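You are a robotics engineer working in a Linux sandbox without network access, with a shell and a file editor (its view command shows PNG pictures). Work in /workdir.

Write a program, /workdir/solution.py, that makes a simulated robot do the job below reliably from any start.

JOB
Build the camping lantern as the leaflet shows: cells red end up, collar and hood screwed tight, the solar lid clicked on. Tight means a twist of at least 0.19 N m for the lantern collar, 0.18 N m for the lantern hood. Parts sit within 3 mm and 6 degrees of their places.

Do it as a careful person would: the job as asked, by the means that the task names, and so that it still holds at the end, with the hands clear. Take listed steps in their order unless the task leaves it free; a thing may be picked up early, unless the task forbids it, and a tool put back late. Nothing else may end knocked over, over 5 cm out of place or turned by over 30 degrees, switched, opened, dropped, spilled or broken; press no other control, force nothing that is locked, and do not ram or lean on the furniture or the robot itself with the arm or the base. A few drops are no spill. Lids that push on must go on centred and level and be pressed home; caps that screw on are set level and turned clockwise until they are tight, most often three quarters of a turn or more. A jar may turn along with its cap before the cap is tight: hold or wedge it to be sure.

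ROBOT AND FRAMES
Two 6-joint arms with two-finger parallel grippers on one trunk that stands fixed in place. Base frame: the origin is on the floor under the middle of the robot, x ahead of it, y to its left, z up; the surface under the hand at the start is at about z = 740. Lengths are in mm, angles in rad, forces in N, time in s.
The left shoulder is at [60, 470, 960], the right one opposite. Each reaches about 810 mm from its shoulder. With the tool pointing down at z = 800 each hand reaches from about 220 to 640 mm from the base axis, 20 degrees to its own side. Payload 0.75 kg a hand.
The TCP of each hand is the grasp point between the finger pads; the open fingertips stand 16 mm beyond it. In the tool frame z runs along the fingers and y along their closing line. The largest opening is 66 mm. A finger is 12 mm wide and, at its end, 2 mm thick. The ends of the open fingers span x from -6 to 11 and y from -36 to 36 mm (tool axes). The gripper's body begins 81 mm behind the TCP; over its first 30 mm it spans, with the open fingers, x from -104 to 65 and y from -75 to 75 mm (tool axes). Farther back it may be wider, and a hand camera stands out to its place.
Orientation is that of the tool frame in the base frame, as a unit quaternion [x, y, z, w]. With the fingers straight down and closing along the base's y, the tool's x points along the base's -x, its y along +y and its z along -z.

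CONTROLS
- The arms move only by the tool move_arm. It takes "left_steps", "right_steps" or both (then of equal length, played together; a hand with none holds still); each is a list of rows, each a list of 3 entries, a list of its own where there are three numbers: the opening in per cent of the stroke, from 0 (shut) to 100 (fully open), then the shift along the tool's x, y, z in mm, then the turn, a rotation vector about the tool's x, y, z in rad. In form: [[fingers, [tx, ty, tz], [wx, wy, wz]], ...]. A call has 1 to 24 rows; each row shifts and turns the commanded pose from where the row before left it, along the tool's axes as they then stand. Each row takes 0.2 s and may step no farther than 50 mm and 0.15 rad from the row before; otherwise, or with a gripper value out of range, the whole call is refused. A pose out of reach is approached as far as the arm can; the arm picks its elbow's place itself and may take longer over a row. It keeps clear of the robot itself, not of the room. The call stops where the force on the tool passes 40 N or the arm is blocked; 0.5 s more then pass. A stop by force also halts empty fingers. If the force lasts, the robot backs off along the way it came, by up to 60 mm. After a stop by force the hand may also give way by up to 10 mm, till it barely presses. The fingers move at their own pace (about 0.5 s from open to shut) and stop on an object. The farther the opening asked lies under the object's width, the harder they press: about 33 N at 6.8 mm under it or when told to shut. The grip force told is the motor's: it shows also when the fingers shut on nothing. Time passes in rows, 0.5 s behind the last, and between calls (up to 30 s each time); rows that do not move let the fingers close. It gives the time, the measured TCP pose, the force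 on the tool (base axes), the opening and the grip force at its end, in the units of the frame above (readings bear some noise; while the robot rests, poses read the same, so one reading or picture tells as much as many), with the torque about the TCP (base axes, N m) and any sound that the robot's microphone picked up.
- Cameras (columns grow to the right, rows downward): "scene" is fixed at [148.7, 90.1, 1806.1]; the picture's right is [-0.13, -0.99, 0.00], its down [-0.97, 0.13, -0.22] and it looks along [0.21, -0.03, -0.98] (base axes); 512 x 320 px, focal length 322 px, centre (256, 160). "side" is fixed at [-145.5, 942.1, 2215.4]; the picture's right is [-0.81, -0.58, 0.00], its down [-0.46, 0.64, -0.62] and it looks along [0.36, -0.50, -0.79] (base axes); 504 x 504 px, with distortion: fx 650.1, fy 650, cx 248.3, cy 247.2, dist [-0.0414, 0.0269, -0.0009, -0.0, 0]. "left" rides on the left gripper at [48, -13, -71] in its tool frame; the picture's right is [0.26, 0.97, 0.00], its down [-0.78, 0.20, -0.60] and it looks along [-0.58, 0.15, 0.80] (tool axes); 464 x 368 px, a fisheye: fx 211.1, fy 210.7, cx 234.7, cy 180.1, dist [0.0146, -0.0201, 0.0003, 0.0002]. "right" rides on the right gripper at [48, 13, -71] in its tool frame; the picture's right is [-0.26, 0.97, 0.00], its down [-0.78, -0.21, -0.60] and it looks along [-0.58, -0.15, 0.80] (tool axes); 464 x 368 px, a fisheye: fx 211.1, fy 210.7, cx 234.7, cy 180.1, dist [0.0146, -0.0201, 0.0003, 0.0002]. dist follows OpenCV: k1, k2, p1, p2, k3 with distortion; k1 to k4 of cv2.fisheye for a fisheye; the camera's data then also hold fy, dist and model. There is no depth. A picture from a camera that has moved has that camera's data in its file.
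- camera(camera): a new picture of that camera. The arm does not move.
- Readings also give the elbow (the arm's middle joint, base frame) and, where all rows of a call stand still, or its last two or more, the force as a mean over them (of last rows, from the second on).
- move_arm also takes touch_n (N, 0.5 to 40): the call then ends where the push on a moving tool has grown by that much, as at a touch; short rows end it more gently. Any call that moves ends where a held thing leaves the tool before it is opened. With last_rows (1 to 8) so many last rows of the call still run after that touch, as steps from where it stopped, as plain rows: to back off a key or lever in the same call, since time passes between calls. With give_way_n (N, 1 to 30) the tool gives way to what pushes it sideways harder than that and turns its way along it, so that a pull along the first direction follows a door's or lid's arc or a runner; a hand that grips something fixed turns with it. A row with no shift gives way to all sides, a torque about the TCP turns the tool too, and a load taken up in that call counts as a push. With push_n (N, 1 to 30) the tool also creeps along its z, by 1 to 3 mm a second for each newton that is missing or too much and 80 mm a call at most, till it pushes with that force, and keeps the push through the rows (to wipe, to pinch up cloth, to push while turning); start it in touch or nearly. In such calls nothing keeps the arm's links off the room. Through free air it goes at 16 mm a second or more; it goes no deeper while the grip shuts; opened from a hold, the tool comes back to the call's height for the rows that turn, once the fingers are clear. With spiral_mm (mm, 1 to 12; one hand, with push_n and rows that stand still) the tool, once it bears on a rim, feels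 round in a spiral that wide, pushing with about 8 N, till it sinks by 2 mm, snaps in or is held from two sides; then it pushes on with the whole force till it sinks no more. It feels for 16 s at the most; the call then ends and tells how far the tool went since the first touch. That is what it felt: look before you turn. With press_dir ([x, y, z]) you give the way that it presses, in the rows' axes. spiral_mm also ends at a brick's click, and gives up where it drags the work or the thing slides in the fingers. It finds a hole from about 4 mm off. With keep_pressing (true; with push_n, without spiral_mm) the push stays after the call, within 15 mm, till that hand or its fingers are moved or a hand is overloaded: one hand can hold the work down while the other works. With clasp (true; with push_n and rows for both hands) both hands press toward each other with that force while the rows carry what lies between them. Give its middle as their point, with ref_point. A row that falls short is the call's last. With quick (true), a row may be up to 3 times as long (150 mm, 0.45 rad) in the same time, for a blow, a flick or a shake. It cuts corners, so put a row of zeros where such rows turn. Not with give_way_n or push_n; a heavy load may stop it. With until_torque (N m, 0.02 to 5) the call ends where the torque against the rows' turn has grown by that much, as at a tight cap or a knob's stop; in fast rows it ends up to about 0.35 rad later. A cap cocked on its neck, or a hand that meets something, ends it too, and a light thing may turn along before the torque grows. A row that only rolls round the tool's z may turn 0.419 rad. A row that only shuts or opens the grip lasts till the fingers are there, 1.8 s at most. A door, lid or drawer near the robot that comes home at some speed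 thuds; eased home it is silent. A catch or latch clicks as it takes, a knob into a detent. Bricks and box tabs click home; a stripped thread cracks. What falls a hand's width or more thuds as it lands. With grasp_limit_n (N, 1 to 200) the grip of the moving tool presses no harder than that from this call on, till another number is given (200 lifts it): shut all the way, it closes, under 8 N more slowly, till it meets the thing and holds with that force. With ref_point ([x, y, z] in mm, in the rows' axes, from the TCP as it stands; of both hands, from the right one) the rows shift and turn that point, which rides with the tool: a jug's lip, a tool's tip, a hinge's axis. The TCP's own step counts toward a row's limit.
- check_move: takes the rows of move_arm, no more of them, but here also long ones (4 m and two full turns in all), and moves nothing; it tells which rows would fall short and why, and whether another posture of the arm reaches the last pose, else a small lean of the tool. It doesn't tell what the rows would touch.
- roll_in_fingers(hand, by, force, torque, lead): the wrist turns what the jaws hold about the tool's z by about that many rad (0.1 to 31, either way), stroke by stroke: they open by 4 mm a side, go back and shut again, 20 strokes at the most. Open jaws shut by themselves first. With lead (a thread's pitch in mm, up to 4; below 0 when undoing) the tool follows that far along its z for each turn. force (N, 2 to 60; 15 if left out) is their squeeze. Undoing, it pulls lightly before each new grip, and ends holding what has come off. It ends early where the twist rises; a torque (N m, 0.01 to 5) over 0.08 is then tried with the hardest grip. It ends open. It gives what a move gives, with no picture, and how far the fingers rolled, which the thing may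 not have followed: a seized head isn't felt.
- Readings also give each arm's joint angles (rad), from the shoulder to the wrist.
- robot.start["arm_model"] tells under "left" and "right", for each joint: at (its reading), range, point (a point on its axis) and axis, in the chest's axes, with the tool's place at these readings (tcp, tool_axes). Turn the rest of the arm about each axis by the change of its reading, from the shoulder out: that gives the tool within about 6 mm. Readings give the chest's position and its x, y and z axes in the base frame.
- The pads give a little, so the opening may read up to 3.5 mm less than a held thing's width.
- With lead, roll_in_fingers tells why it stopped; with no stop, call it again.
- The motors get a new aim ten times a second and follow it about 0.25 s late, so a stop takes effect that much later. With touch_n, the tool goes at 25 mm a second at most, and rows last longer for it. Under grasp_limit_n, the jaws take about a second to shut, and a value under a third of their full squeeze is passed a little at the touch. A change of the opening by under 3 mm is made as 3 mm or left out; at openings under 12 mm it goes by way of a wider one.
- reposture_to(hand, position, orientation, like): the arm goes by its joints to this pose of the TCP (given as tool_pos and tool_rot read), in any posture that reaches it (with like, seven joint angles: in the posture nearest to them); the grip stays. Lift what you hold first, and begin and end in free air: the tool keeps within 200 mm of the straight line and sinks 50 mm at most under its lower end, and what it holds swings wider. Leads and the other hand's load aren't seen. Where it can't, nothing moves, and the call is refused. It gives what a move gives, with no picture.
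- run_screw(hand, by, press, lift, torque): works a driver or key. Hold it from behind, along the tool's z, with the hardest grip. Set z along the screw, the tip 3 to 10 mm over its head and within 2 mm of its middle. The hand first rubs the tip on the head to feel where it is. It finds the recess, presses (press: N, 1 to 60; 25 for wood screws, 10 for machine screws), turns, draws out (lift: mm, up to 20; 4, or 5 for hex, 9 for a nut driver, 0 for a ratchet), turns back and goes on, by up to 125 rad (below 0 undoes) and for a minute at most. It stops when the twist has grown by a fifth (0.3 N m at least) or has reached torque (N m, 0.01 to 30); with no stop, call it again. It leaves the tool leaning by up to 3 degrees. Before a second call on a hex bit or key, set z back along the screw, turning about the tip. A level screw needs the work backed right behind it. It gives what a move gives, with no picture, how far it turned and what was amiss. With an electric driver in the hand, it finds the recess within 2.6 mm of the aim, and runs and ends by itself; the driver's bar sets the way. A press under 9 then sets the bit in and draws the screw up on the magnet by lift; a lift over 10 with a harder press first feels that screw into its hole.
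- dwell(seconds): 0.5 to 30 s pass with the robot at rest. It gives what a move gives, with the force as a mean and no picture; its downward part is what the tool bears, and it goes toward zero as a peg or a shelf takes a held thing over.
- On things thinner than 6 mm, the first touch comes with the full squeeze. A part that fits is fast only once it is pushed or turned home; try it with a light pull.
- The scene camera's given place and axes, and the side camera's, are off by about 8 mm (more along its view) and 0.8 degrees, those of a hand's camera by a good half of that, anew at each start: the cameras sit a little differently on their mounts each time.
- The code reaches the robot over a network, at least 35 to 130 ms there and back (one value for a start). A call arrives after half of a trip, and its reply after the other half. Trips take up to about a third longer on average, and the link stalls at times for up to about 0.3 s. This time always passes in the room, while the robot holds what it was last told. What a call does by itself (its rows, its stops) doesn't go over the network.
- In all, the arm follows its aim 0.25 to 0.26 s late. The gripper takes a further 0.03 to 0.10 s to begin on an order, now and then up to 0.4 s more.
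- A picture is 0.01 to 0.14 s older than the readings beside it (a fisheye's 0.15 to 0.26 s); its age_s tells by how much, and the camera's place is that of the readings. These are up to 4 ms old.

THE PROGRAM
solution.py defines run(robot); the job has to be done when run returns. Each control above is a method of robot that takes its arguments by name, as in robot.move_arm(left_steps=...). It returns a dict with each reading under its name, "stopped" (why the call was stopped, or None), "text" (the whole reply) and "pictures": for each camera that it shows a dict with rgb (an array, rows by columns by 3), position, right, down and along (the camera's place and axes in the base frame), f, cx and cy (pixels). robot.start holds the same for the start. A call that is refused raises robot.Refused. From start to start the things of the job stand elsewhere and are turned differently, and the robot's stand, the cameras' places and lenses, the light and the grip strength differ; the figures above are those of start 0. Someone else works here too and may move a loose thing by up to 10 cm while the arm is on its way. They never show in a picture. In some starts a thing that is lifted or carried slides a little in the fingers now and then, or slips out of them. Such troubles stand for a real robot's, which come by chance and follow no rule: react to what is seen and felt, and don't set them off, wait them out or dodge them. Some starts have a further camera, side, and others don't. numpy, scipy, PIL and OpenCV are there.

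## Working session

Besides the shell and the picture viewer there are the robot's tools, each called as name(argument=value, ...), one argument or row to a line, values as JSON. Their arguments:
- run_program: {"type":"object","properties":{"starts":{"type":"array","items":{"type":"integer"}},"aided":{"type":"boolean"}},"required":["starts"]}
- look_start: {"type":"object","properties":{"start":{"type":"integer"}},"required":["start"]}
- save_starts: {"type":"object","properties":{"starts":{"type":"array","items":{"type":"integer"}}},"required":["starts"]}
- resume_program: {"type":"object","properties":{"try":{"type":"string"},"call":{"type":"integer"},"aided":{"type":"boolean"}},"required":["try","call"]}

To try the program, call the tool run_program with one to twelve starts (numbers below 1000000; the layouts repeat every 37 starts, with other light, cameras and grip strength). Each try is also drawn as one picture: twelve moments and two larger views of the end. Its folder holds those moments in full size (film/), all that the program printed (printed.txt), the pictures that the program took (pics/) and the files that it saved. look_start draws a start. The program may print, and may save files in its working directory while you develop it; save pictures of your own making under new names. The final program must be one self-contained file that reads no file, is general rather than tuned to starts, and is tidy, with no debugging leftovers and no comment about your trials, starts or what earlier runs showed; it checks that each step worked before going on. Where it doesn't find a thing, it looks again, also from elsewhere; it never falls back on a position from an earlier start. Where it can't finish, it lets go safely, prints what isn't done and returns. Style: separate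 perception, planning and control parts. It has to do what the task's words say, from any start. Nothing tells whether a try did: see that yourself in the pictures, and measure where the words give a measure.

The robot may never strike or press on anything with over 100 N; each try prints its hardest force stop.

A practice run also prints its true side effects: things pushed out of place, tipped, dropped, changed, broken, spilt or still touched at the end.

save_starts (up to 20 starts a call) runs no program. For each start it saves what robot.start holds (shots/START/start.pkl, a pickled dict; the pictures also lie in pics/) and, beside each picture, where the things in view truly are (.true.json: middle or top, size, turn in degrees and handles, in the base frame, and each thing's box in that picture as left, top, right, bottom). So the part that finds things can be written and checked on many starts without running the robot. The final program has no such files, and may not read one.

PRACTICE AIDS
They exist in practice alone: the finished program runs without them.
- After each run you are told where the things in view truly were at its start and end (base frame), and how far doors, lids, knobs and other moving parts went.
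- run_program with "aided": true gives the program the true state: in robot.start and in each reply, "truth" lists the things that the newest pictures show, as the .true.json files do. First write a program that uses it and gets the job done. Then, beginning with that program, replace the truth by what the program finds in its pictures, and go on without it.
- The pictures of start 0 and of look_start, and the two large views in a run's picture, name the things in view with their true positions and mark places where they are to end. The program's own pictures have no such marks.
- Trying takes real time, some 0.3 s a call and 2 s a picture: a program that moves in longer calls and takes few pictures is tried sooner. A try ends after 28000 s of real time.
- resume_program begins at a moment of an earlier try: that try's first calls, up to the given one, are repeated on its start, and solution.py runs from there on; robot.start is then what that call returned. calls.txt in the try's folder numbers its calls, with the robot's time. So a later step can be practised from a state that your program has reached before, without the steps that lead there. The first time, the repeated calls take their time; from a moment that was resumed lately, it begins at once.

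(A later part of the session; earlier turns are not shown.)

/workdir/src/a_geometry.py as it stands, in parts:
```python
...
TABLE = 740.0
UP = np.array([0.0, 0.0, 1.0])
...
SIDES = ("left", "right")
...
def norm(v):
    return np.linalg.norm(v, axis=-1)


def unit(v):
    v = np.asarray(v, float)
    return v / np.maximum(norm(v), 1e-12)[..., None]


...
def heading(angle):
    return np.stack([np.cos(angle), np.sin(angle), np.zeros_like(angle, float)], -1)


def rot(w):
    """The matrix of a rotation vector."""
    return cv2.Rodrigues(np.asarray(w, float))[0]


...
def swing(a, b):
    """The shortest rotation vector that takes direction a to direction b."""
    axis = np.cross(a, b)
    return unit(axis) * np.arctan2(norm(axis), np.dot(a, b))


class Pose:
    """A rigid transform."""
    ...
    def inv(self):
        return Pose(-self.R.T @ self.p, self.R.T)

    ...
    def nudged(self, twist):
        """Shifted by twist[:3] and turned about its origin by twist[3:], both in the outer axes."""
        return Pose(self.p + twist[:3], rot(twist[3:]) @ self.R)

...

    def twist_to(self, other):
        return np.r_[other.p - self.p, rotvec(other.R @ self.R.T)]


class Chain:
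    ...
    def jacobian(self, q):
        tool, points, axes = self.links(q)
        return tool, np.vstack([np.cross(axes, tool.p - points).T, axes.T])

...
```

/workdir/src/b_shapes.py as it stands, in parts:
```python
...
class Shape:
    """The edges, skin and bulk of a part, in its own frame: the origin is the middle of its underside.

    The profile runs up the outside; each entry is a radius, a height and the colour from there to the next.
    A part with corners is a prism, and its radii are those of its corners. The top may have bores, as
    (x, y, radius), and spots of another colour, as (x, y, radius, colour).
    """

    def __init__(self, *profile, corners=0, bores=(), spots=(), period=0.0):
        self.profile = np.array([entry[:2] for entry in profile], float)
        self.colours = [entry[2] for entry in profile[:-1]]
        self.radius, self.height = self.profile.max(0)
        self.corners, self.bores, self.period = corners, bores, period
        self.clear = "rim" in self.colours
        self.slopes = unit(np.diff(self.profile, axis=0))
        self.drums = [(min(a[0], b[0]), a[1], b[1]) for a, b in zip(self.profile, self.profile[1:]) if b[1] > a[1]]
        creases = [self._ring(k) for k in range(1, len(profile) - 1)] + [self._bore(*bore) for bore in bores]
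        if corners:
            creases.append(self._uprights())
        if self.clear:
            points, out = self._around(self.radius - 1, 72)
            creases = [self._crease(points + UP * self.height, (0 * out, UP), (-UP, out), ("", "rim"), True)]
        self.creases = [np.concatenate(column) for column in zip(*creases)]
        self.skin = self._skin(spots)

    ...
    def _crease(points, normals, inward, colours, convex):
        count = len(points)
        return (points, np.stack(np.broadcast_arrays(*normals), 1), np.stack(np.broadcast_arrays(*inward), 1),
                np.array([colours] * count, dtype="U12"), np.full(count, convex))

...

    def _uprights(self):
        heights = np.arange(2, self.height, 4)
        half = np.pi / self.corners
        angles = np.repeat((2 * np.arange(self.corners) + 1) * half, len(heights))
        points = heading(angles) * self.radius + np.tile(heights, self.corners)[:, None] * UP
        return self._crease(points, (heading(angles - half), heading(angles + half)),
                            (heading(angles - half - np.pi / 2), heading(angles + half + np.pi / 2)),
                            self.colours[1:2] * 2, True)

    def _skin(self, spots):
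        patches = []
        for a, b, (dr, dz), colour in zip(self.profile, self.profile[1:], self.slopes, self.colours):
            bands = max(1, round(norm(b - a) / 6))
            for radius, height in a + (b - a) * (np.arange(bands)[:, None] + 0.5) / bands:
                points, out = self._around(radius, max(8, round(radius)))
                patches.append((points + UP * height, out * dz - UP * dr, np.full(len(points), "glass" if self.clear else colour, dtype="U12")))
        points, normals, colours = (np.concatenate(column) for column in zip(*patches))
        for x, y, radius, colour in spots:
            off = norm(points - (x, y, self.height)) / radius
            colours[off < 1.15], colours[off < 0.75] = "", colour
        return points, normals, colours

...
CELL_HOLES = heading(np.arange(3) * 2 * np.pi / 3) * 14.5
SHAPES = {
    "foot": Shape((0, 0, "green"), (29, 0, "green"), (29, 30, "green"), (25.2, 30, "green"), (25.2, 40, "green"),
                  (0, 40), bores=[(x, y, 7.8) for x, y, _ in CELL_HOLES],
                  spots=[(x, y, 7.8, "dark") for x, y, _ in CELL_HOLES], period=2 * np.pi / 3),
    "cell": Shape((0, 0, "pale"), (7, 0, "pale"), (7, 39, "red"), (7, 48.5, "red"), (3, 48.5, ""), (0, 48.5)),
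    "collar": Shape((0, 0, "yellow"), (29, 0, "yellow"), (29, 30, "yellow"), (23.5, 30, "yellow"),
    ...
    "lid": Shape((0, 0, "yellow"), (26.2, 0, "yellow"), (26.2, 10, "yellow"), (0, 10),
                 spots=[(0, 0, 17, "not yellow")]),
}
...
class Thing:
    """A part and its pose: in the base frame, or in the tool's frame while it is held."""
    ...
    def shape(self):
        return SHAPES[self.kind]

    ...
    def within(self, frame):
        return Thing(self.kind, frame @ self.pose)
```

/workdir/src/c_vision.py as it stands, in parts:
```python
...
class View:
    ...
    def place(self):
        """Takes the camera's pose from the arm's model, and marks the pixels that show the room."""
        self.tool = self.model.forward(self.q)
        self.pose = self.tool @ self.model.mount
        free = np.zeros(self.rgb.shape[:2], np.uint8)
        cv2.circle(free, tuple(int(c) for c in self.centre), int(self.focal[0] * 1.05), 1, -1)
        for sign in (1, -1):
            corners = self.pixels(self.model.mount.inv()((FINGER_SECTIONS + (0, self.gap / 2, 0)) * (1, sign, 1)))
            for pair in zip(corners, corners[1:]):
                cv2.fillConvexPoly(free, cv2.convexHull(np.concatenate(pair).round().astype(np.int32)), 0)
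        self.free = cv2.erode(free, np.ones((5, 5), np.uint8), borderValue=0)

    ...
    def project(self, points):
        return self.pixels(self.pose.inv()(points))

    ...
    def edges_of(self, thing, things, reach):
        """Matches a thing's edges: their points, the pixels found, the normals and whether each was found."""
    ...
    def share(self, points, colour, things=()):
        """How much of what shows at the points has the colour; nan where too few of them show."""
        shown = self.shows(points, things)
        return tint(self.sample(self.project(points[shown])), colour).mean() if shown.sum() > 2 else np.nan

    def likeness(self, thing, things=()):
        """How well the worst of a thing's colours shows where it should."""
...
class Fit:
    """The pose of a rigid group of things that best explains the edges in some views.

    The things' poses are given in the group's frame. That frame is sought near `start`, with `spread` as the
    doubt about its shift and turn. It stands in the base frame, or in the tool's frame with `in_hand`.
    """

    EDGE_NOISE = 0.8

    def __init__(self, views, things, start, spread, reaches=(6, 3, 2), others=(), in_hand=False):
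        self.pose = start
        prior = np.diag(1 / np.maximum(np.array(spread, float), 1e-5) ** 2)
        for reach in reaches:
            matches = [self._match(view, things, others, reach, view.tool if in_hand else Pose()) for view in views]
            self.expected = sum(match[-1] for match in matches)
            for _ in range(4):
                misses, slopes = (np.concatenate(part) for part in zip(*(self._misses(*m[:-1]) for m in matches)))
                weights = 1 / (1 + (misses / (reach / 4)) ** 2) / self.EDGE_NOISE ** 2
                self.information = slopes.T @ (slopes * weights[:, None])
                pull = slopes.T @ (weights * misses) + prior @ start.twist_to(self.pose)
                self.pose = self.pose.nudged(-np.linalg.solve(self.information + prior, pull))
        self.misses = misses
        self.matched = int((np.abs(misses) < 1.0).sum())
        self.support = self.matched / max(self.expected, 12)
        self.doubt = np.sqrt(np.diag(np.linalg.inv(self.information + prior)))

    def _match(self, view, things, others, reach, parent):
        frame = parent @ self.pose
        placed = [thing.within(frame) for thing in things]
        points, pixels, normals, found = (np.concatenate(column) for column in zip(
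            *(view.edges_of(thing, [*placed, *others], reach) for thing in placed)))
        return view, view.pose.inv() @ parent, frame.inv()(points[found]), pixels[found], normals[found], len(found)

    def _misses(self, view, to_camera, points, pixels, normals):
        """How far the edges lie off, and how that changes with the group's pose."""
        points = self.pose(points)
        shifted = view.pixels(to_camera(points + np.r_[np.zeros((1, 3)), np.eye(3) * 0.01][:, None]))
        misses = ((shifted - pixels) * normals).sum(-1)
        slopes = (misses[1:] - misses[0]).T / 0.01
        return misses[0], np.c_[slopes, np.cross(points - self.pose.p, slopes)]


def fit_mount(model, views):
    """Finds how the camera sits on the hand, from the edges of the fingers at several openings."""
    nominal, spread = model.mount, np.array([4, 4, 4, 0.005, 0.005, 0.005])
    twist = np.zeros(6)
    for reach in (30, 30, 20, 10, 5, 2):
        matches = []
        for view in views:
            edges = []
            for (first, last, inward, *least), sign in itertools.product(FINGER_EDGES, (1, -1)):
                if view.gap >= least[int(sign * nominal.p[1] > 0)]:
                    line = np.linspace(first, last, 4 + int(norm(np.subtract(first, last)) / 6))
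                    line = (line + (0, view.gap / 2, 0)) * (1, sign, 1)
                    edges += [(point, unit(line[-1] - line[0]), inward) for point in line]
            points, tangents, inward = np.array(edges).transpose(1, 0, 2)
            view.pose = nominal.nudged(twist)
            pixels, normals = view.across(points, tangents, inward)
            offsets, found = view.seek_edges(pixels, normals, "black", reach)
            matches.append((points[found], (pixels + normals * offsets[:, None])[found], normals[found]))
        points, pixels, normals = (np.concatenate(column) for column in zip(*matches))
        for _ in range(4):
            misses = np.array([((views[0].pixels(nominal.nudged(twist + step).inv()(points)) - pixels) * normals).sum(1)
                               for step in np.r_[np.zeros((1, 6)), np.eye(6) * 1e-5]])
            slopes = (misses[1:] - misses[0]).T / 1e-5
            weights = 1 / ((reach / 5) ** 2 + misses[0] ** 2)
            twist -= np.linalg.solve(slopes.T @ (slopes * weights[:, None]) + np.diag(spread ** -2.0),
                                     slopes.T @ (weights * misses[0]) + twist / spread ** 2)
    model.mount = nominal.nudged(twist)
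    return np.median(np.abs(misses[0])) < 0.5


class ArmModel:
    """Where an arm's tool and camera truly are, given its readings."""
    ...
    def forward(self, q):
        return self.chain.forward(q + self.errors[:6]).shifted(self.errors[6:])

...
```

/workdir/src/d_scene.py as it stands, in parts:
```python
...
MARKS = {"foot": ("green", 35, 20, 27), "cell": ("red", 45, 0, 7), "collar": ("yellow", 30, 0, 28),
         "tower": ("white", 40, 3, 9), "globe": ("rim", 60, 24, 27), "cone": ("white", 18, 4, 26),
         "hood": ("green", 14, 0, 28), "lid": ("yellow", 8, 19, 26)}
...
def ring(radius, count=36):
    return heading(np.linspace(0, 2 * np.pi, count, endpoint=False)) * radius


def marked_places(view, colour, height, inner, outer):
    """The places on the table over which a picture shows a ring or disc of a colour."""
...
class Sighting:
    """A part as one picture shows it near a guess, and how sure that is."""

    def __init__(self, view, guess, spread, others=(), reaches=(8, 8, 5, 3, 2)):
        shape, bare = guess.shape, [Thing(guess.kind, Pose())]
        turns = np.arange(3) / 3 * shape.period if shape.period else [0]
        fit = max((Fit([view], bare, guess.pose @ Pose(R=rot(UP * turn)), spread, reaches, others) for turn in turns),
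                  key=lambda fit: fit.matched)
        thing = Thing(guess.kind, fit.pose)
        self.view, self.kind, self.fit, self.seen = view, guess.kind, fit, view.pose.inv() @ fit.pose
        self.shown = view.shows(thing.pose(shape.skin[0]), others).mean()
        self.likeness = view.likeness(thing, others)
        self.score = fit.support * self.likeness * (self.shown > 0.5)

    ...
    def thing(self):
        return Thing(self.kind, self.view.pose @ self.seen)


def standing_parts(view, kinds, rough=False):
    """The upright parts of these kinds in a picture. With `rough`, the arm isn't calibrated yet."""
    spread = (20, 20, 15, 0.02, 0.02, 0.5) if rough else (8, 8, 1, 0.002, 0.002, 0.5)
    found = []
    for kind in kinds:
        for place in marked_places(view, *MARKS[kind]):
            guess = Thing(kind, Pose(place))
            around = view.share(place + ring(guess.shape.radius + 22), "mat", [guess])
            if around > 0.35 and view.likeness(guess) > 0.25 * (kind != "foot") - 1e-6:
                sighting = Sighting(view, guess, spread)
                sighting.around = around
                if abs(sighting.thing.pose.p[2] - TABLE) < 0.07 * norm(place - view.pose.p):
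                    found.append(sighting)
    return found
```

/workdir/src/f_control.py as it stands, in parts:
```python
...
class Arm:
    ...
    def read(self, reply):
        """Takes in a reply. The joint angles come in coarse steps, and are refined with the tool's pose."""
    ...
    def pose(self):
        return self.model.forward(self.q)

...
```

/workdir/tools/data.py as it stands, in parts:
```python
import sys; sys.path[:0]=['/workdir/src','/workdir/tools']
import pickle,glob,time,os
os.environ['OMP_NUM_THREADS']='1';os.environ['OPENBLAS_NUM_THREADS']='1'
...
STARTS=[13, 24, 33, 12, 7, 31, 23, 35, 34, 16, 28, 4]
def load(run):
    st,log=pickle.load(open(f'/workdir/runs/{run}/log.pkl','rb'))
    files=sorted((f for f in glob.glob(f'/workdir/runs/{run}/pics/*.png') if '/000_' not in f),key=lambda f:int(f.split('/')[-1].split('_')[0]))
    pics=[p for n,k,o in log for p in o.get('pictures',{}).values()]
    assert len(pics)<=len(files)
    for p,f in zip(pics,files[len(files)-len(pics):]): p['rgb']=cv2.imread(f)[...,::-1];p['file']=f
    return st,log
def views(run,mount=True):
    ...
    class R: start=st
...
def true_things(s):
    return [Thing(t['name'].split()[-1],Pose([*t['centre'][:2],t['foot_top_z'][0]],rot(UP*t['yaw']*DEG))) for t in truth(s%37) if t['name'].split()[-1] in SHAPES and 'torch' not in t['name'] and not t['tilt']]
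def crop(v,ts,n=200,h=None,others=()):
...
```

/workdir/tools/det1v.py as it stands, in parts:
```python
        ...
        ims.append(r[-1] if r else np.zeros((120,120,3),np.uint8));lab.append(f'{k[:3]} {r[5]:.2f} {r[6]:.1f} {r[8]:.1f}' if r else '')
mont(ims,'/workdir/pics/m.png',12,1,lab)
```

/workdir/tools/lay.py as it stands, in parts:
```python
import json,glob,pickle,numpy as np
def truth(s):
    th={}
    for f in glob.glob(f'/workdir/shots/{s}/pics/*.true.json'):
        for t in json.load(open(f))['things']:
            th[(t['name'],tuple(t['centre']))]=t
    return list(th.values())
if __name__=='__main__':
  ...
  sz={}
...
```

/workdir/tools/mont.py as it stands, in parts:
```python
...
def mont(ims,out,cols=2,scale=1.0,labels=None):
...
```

```bash
cd /workdir && cat > tools/ed.py <<'E'
def sub(name,*pairs):
    import glob
    p=glob.glob(f'/workdir/src/{name}_*.py')[0] if len(name)==1 else name
    s=open(p).read()
    for a,b in zip(pairs[::2],pairs[1::2]):
        if isinstance(a,tuple):
            i=s.index(a[0]);j=s.index(a[1],i) if a[1] else len(s);s=s[:i]+b+s[j:]
        else:
            assert s.count(a)==1,(s.count(a),a);s=s.replace(a,b)
    open(p,'w').write(s)
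E
cd tools; python3 - <<'E'
from ed import sub
sub('c',("    EDGE_NOISE = 0.8","def fit_mount"),'''    EDGE_NOISE = 0.8

    def __init__(self, views, things, start, spread, reaches=(6, 3, 2), others=(), in_hand=False):
        self.pose = start
        prior = np.diag(1 / np.array(spread, float) ** 2)
        for reach in reaches:
            misses, slopes, found = (np.concatenate(column) for column in zip(
                *(self._misses(view, things, others, reach, view.tool if in_hand else Pose()) for view in views)))
            pull, step = prior @ start.twist_to(self.pose), np.zeros(6)
            for _ in range(5):
                weights = found / (1 + ((misses + slopes @ step) / (reach / 4)) ** 2) / self.EDGE_NOISE ** 2
                information = slopes.T @ (slopes * weights[:, None]) + prior
                step = -np.linalg.solve(information, slopes.T @ (weights * misses) + pull)
            self.pose = self.pose.nudged(step)
        self.misses = (misses + slopes @ step)[found]
        self.matched, self.expected = int((np.abs(self.misses) < 1.0).sum()), len(found)
        self.support = self.matched / max(self.expected, 12)
        self.doubt = np.sqrt(np.diag(np.linalg.inv(information)))

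    def _misses(self, view, things, others, reach, parent):
        """How far the edges lie off, how that changes with the group's pose, and which were found at all."""
        placed = [thing.within(parent @ self.pose) for thing in things]
        points, pixels, normals, found = (np.concatenate(column) for column in zip(
            *(view.edges_of(thing, [*placed, *others], reach) for thing in placed)))
        shifted = view.project(points + np.r_[np.zeros((1, 3)), parent.R.T * 0.01][:, None])
        misses = ((shifted - pixels) * normals).sum(-1)
        slopes = (misses[1:] - misses[0]).T / 0.01
        return misses[0], np.c_[slopes, np.cross(parent.inv()(points) - self.pose.p, slopes)], found


''')
sub('b',"spots=(), period=0.0):","spots=(), panel=0.0, period=0.0):",'''        if self.clear:
            points, out''','''        if panel:
            creases.append(self._panel(panel))
        if self.clear:
            points, out''','''    def _uprights(self):''','''    def _panel(self, width):
        out = heading(np.repeat(np.arange(4), 11) * np.pi / 2)
        points = (out / 2 + np.cross(UP, out) * np.tile(np.linspace(-0.3, 0.3, 11), 4)[:, None]) * width
        return self._crease(points + UP * self.height, (0 * out, UP), (-UP, out), ("", self.colours[-1]), True)

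    def _uprights(self):''','''spots=[(0, 0, 17, "not yellow")]),''','''spots=[(0, 0, 20, "not yellow")], panel=34.0, period=np.pi / 2),''',
"(x, y, radius), and spots of another colour, as (x, y, radius, colour).","(x, y, radius), spots of another colour, as (x, y, radius, colour), and a square panel of some width.",
"round(norm(b - a) / 6))","round(norm(b - a) / 5))")
sub('d',("def standing_parts",None),'''def apart(sightings):
    """Of sightings that claim the same spot, the best."""
    kept = []
    for sighting in sorted(sightings, key=lambda sighting: -sighting.score):
        thing = sighting.thing
        if all(norm((thing.middle - other.thing.middle)[:2]) > 0.7 * (thing.shape.radius + other.thing.shape.radius)
               for other in kept):
            kept.append(sighting)
    return kept


def standing_parts(view, kinds, spread):
    """Sightings of the upright parts of these kinds in a picture."""
    found = []
    for kind in kinds:
        for place in marked_places(view, *MARKS[kind]):
            guess = Thing(kind, Pose(place))
            if view.share(place + ring(guess.shape.radius + 22), "mat", [guess]) > 0.35:
                if kind == "foot" or view.likeness(guess) > 0.25:
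                    sighting = Sighting(view, guess, spread)
                    if sighting.score > 0.5 and norm(sighting.thing.pose.p - place) < 0.14 * norm(place - view.pose.p):
                        found.append(sighting)
    return apart(found)


def clusters(sightings, gate):
    """Sorts sightings into groups that are of one part each."""
    places = np.array([sighting.thing.middle for sighting in sightings]).reshape(-1, 3)
    eyes = np.array([sighting.view.pose.p for sighting in sightings]).reshape(-1, 3)
    levels = np.array([TABLE + sighting.thing.middle[2] - sighting.thing.pose.p[2] for sighting in sightings])
    places = eyes + (places - eyes) * ((levels - eyes[:, 2]) / (places - eyes)[:, 2])[:, None]
    kinds = np.array([sighting.kind for sighting in sightings])
    near = (norm(places[:, None] - places) < gate) & (kinds[:, None] == kinds)
    groups = []
    while near.any():
        members = near[near.sum(1).argmax()].copy()
        groups.append(list(itertools.compress(sightings, members)))
        near[members], near[:, members] = False, False
    return groups


def adjust(models, groups, slack):
    """Sets the arms' errors so that each part is seen in one place on the table."""
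    middles = np.array([np.median([sighting.thing.middle for sighting in group], 0) for group in groups])
    levels = TABLE + np.array([Thing(group[0].kind, Pose()).middle[2] for group in groups])
    spread = np.r_[np.tile(ArmModel.SPREAD, len(models)),
                   np.ravel([(1e3, 1e3, 3 if group[0].kind == "cell" else 0.3) for group in groups])]
    first = 9 * len(models)
    for _ in range(6):
        rows, misses = [], []
        for index, group in enumerate(groups):
            for sighting in group:
                view, middle, scale = sighting.view, sighting.thing.middle, sighting.sharpness
                row, at = np.zeros((3, len(spread))), 9 * models.index(view.model)
                row[:, at:at + 9] = np.c_[np.c_[scale, np.cross(middle - view.tool.p, scale)] @ view.jacobian, scale]
                row[:, first + 3 * index:first + 3 * index + 3] = -scale
                rows.append(row)
                misses.append(scale @ (middle - middles[index]))
        misses, rows = np.array(misses), np.concatenate(rows)
        weights = np.repeat(1 / (1 + (norm(misses) / slack) ** 2), 3)
        off = np.r_[np.ravel([model.errors for model in models]), np.ravel(np.outer(middles[:, 2] - levels, UP))]
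        step = -np.linalg.solve(rows.T @ (rows * weights[:, None]) + np.diag(spread ** -2.0),
                                rows.T @ (weights * misses.ravel()) + off / spread ** 2)
        for model, change in zip(models, step[:first].reshape(-1, 9)):
            model.errors = model.errors + change
        middles += step[first:].reshape(-1, 3)
        for view in {sighting.view for group in groups for sighting in group}:
            view.place()
    return misses, middles


ROUGH = (20, 20, 15, 0.02, 0.02, 0.5)
LOOSE = (20, 20, 15, 0.002, 0.002, 0.5)
ON_TABLE = (8, 8, 0.4, 0.002, 0.002, 0.5)


def calibrate(models, sightings):
    """Finds the arms' errors from sightings of standing parts."""
    for gate, slack in ((50, 20), (25, 6), (12, 3)):
        groups = [group for group in clusters(sightings, gate) if len(group) > 2]
        adjust(models, [group for group in groups if gate < 20 or group[0].kind != "cell"], slack)
    again = [Sighting(sighting.view, Thing(sighting.kind, sighting.thing.pose.levelled()), LOOSE, reaches=(3, 2), turns=1) for group in groups for sighting in group]
    groups = [group for group in clusters([sighting for sighting in again if sighting.score > 0.6], 6) if len(group) > 1]
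    return groups, adjust(models, groups, 2)
''',
"others=(), reaches=(8, 8, 5, 3, 2)):","others=(), reaches=(8, 8, 5, 3, 2), turns=3):",
"turns = np.arange(3) / 3 * shape.period","turns = np.arange(turns) / turns * shape.period",
'''self.view.pose @ self.seen)
''','''self.view.pose @ self.seen)

    @property
    def sharpness(self):
        """Scales a miss by what the picture can tell: much across the line of sight, and little along it."""
        way = self.thing.middle - self.view.pose.p
        across, along = 0.15 + 0.0015 * norm(way), 6.5e-4 * norm(way) ** 2 / np.sqrt(SHAPES[self.kind].radius)
        return rot(swing(-UP, unit(way))).T / np.array([[across], [across], [along]])
''')
sub('c',"        self.tool = self.model.forward(self.q)\n","        self.tool = self.model.forward(self.q)\n        self.jacobian = self.model.chain.jacobian(self.q + self.model.errors[:6])[1]\n")
sub('a',"    def twist_to(self",'''    def levelled(self):
        return Pose(self.p, rot(swing(self.axis, UP)) @ self.R)

    def twist_to(self''')
E
cat > det2.py <<'E'
from data import *
from multiprocessing import Pool
def one(s):
    A,V=views(f'007_start{s}');T=true_things(s);t0=time.time()
    S=[g for v in V[3:17]+V[20:] for g in standing_parts(v,MARKS,ROUGH)];t1=time.time()
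    M=[A[k].model for k in SIDES]
    G,(mis,mid)=calibrate(M,S)
    P=[];Q=[];extra=[]
    for g,m in zip(G,mid):
        t=min([t for t in T if t.kind==g[0].kind],key=lambda t:norm(t.middle-m))
        if norm(t.middle-m)<25: P.append(m[:2]);Q.append(t.middle[:2])
        else: extra.append((g[0].kind,len(g),m.round()))
    P=np.array(P)@[1,1j];Q=np.array(Q)@[1,1j];r=((Q-Q.mean())*(P-P.mean()).conj()).sum();sc=abs(r)/(abs(P-P.mean())**2).sum()
    e=abs((P-P.mean())*r/abs(r)-(Q-Q.mean()))
    print(s,len(S),'%.0f+%.0fs'%(t1-t0,time.time()-t1),' '.join(g[0].kind[:3]+str(len(g)) for g in G),extra,'\n    mis',np.median(abs(mis),0)*1.48,mis.mean(0)[2].round(2),'err %.2f %.2f sc %.4f'%(e.mean(),e.max(),sc),'shift',np.round(Q.mean()-P.mean()),(M[0].errors[[1,2,3,4,5,8]]*([57.3]*5+[1])).round(1),(M[1].errors[[1,2,3,4,5,8]]*([57.3]*5+[1])).round(1))
    return s,[m.errors for m in M],[(g[0].kind,m,[(x.view.k,x.thing.pose) for x in g]) for g,m in zip(G,mid)]
if __name__=='__main__':
    pickle.dump(Pool(2).map(one,STARTS),open('/tmp/det2.pkl','wb'))
E
time python3 det2.py
```

```text
real	1m25.575s
user	2m49.159s
sys	0m0.271s
```

```bash
cd /workdir/tools; sed -i 's/^import pickle,glob,time,os/import pickle,glob,time,os\nsys.stdout.reconfigure(line_buffering=True)/' data.py; python3 det2.py
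```

```text
13 134 12+1s cel20 foo19 glo18 tow16 cel14 col12 cel11 con8 hoo8 [] 
    mis [0.86 0.75 0.31] -0.13 err 0.46 0.62 sc 0.9984 shift (-1+1j) [ 0.4 -0.7 -2.3 -1.  -1.4 -0.4] [ 0.2 -0.1 -0.6  1.1 -2.5  1.8]
33 137 13+1s foo18 col18 con17 cel15 glo14 tow13 cel13 cel13 hoo7 lid4 [] 
    mis [0.75 0.69 0.48] -0.17 err 0.70 1.33 sc 1.0008 shift (-9-3j) [ 0.  -0.3 -0.5 -1.3  1.3 -0.7] [ 0.5 -0.4  1.8 -2.1  3.1  2.3]
24 139 13+1s tow21 con18 hoo18 foo17 cel16 cel13 col12 cel11 glo6 lid4 [] 
    mis [0.64 0.82 0.34] -0.02 err 0.33 0.55 sc 0.9994 shift (-4-3j) [-0.1 -0.1 -1.6 -0.6 -0.6 -1.2] [-0.3 -0.2  3.2 -0.6  1.4 -0.2]
12 134 14+1s con18 col18 glo17 lid14 foo14 cel14 hoo12 cel9 cel7 tow7 [] 
    mis [0.94 1.03 0.35] -0.01 err 0.50 0.95 sc 0.9984 shift (-7-1j) [ 0.1  0.3  4.4 -0.3 -2.9  3.8] [ 0.3  0.3  1.2 -5.   1.9  4.8]
7 138 13+1s con21 cel18 glo17 foo17 hoo17 lid14 col10 tow7 cel6 [] 
    mis [0.72 0.71 0.38] 0.03 err 0.30 0.44 sc 0.9998 shift (-6-3j) [-0.  -0.1  0.4  0.1 -4.3  0.3] [ 0.2 -0.1 -0.9 -3.4 -2.1  1.5]
23 129 12+1s foo19 cel19 lid19 col17 hoo12 tow11 con9 cel9 glo5 [] 
    mis [0.62 0.62 0.38] -0.21 err 0.59 1.24 sc 1.0019 shift (-2-0j) [ 0.4  0.  -1.9 -0.9 -0.4  2.4] [-0.1  0.1 -0.8 -1.  -1.  -0.6]
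31 140 13+1s cel22 hoo19 con18 foo18 tow17 glo13 cel12 col12 [] 
    mis [1.14 0.88 0.36] 0.07 err 0.60 0.99 sc 0.9979 shift (-2-5j) [ 0.3 -0.1  1.1  1.  -2.3  2.4] [-0.1 -0.4  3.4 -1.1 -1.5  2.7]
35 145 14+1s con21 foo18 cel18 tow16 lid15 col15 hoo12 cel12 glo9 [] 
    mis [0.67 0.61 0.41] -0.06 err 0.39 0.80 sc 0.9985 shift (3+0j) [-0.3  0.2  4.7  1.9  1.1  1.5] [-0.2 -0.1  1.4 -0.2  3.9 -0.8]
34 138 13+1s foo20 glo18 cel16 tow14 col14 con14 cel11 hoo10 cel9 lid3 [] 
    mis [0.86 0.91 0.28] -0.05 err 0.54 0.96 sc 1.0004 shift (-0-2j) [-0.   0.4  0.6  0.6 -0.6  2.5] [-0.1  0.  -0.3 -1.2  0.9 -0.3]
28 120 14+1s foo19 lid19 con19 tow16 col14 cel7 cel6 hoo6 glo3 [] 
    mis [0.68 0.81 0.3 ] 0.03 err 0.36 0.66 sc 0.9995 shift 5j [-0.1  0.1  0.1 -0.7 -0.7  1.2] [ 0.2 -0.3 -2.9  2.   1.9 -0.3]
16 140 14+1s glo20 col20 lid19 con17 tow17 cel15 hoo11 cel7 cel7 foo5 [] 
    mis [0.67 0.51 0.35] -0.14 err 0.56 1.80 sc 1.0017 shift 3j [-0.3  0.4 -1.  -1.4 -0.3  0.4] [ 0.4  0.  -2.4  0.6  1.   1.6]
4 140 13+1s glo19 tow16 foo15 cel15 col14 cel14 cel13 con12 lid11 hoo7 [] 
    mis [0.81 0.76 0.31] -0.11 err 0.41 0.81 sc 1.0009 shift (-0+1j) [ 0.1  0.3 -0.7 -0.5  0.1  1.3] [ 0.1 -0.3 -1.6  0.4 -0.3 -0.9]
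```

```bash
cd /workdir/tools; cat >> data.py <<'E'
def calibrated(s):
    _,err,G=[r for r in pickle.load(open('/workdir/tools/cal007.pkl','rb')) if r[0]==s][0]
    A,V=views(f'007_start{s}')
    for k,e in zip(SIDES,err): A[k].model.errors=e
    for v in V: v.place()
    return A,V,G
E
cp /tmp/det2.pkl cal007.pkl; cat > dims2.py <<'E'
from data import *
from collections import defaultdict
D=defaultdict(list);ims=[]
for s in STARTS:
    A,V,G=calibrated(s);VV={v.k:v for v in V}
    for kind,m,sg in G:
        for k,p in sg:
            v=VV[k]
            if norm(v.pose.p-m)>300: continue
            t=Thing(kind,Pose([m[0],m[1],TABLE],p.levelled().R))
            t.pose=Fit([v],[Thing(kind,Pose())],t.pose,(.3,.3,.01,1e-4,1e-4,.1),(2,)).pose
            P,px,n,f=v.edges_of(t,[t],2);L=t.pose.inv()(P);r=norm(L[:,:2]);out=unit(L*[1,1,0]);key=[(kind,round(a,1),round(b,1)) for a,b in zip(r,L[:,2])]
            prof=[tuple(x) for x in t.shape.profile.round(1)]
            for i in np.where(f)[0]:
                kk=key[i];o=out[i]
                if kk[1:] not in prof:
                    if kind=='foot' and kk[2]==40: c=CELL_HOLES[norm(CELL_HOLES-L[i]).argmin()];o=unit((L[i]-c)*[1,1,0]);kk=(kind,'hole',int(o@unit(c)>0))
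                    elif kind=='lid' and kk[2]==t.shape.height: o=np.round(o*.65);kk=(kind,'panel',0)
                    elif kind=='tower': kk=(kind,r[i]>4,kk[2] if kk[2] in (0,40) else 'side')
                    elif kind not in('globe','cone'): kk=(kind,kk[1],'flank')
                u=v.project(P[i]);D[kk].append([(px[i]-u)@n[i],(v.project(P[i]+t.pose.R@o*.01)-u)@n[i]/.01,(v.project(P[i]+UP*.01)-u)@n[i]/.01])
            if kind=='lid' and len(ims)<24 and k%3==0: ims.append(crop(v,t,250,36))
for k in sorted(D,key=str):
    X=np.array(D[k])
    if len(X)<100: continue
    r=least_squares(lambda x:np.r_[X[:,1:]@x-X[:,0],x*.3],[0,0],loss='cauchy',f_scale=.5)
    print(*k,len(X),'dr,dz',r.x,'rms',np.median(abs(r.fun)).round(2))
mont(ims[:18],'/workdir/pics/m.png',6)
E
python3 dims2.py
```

```text
cell 7.0 flank 4655 dr,dz [-0.03 -0.  ] rms 0.25
cell 7.0 0.0 1650 dr,dz [-0.17  0.61] rms 0.28
cell 7.0 39.0 1763 dr,dz [-0.57  0.33] rms 0.24
cell 7.0 48.5 2961 dr,dz [-0.16 -0.14] rms 0.24
collar 2.5 106.0 192 dr,dz [-1.15 -0.15] rms 0.55
collar 23.5 36.0 1174 dr,dz [-0.57 -0.04] rms 0.35
collar 29.0 flank 858 dr,dz [-0.16 -0.  ] rms 0.25
collar 29.0 0.0 1323 dr,dz [0.11 0.42] rms 0.15
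collar 29.0 30.0 2628 dr,dz [ 0.12 -0.08] rms 0.16
cone 26.5 18.0 3741 dr,dz [0.69 0.05] rms 0.27
cone 3.0 18.0 646 dr,dz [-0.05  0.14] rms 0.27
foot hole 0 3126 dr,dz [ 0.2 -0.3] rms 0.2
foot hole 1 2995 dr,dz [-0.49 -0.39] rms 0.25
foot 25.2 40.0 4062 dr,dz [ 0.2  -0.36] rms 0.22
foot 29.0 flank 1586 dr,dz [-0.16 -0.  ] rms 0.2
foot 29.0 0.0 2354 dr,dz [-0.1   1.71] rms 0.17
foot 29.0 30.0 2695 dr,dz [-0.02 -0.32] rms 0.18
globe 25.5 60.0 4702 dr,dz [-0.09  0.07] rms 0.19
hood 20.0 18.0 766 dr,dz [-1.68 -1.68] rms 0.17
hood 29.0 flank 373 dr,dz [-0.13 -0.  ] rms 0.25
hood 29.0 -0.0 1148 dr,dz [-0.55 -1.27] rms 0.26
hood 29.0 14.0 2550 dr,dz [-0.07 -0.49] rms 0.19
lid 26.2 flank 210 dr,dz [-0.04 -0.  ] rms 0.22
lid 26.2 0.0 1095 dr,dz [-1.08 -1.28] rms 0.26
lid 26.2 10.0 2252 dr,dz [ 0.13 -0.26] rms 0.19
tower False 40.0 658 dr,dz [-0.16  0.11] rms 0.17
tower True side 1086 dr,dz [ 0.01 -0.  ] rms 0.27
tower True 0.0 641 dr,dz [-0.03  0.17] rms 0.3
tower True 40.0 1113 dr,dz [0.34 0.04] rms 0.2
```

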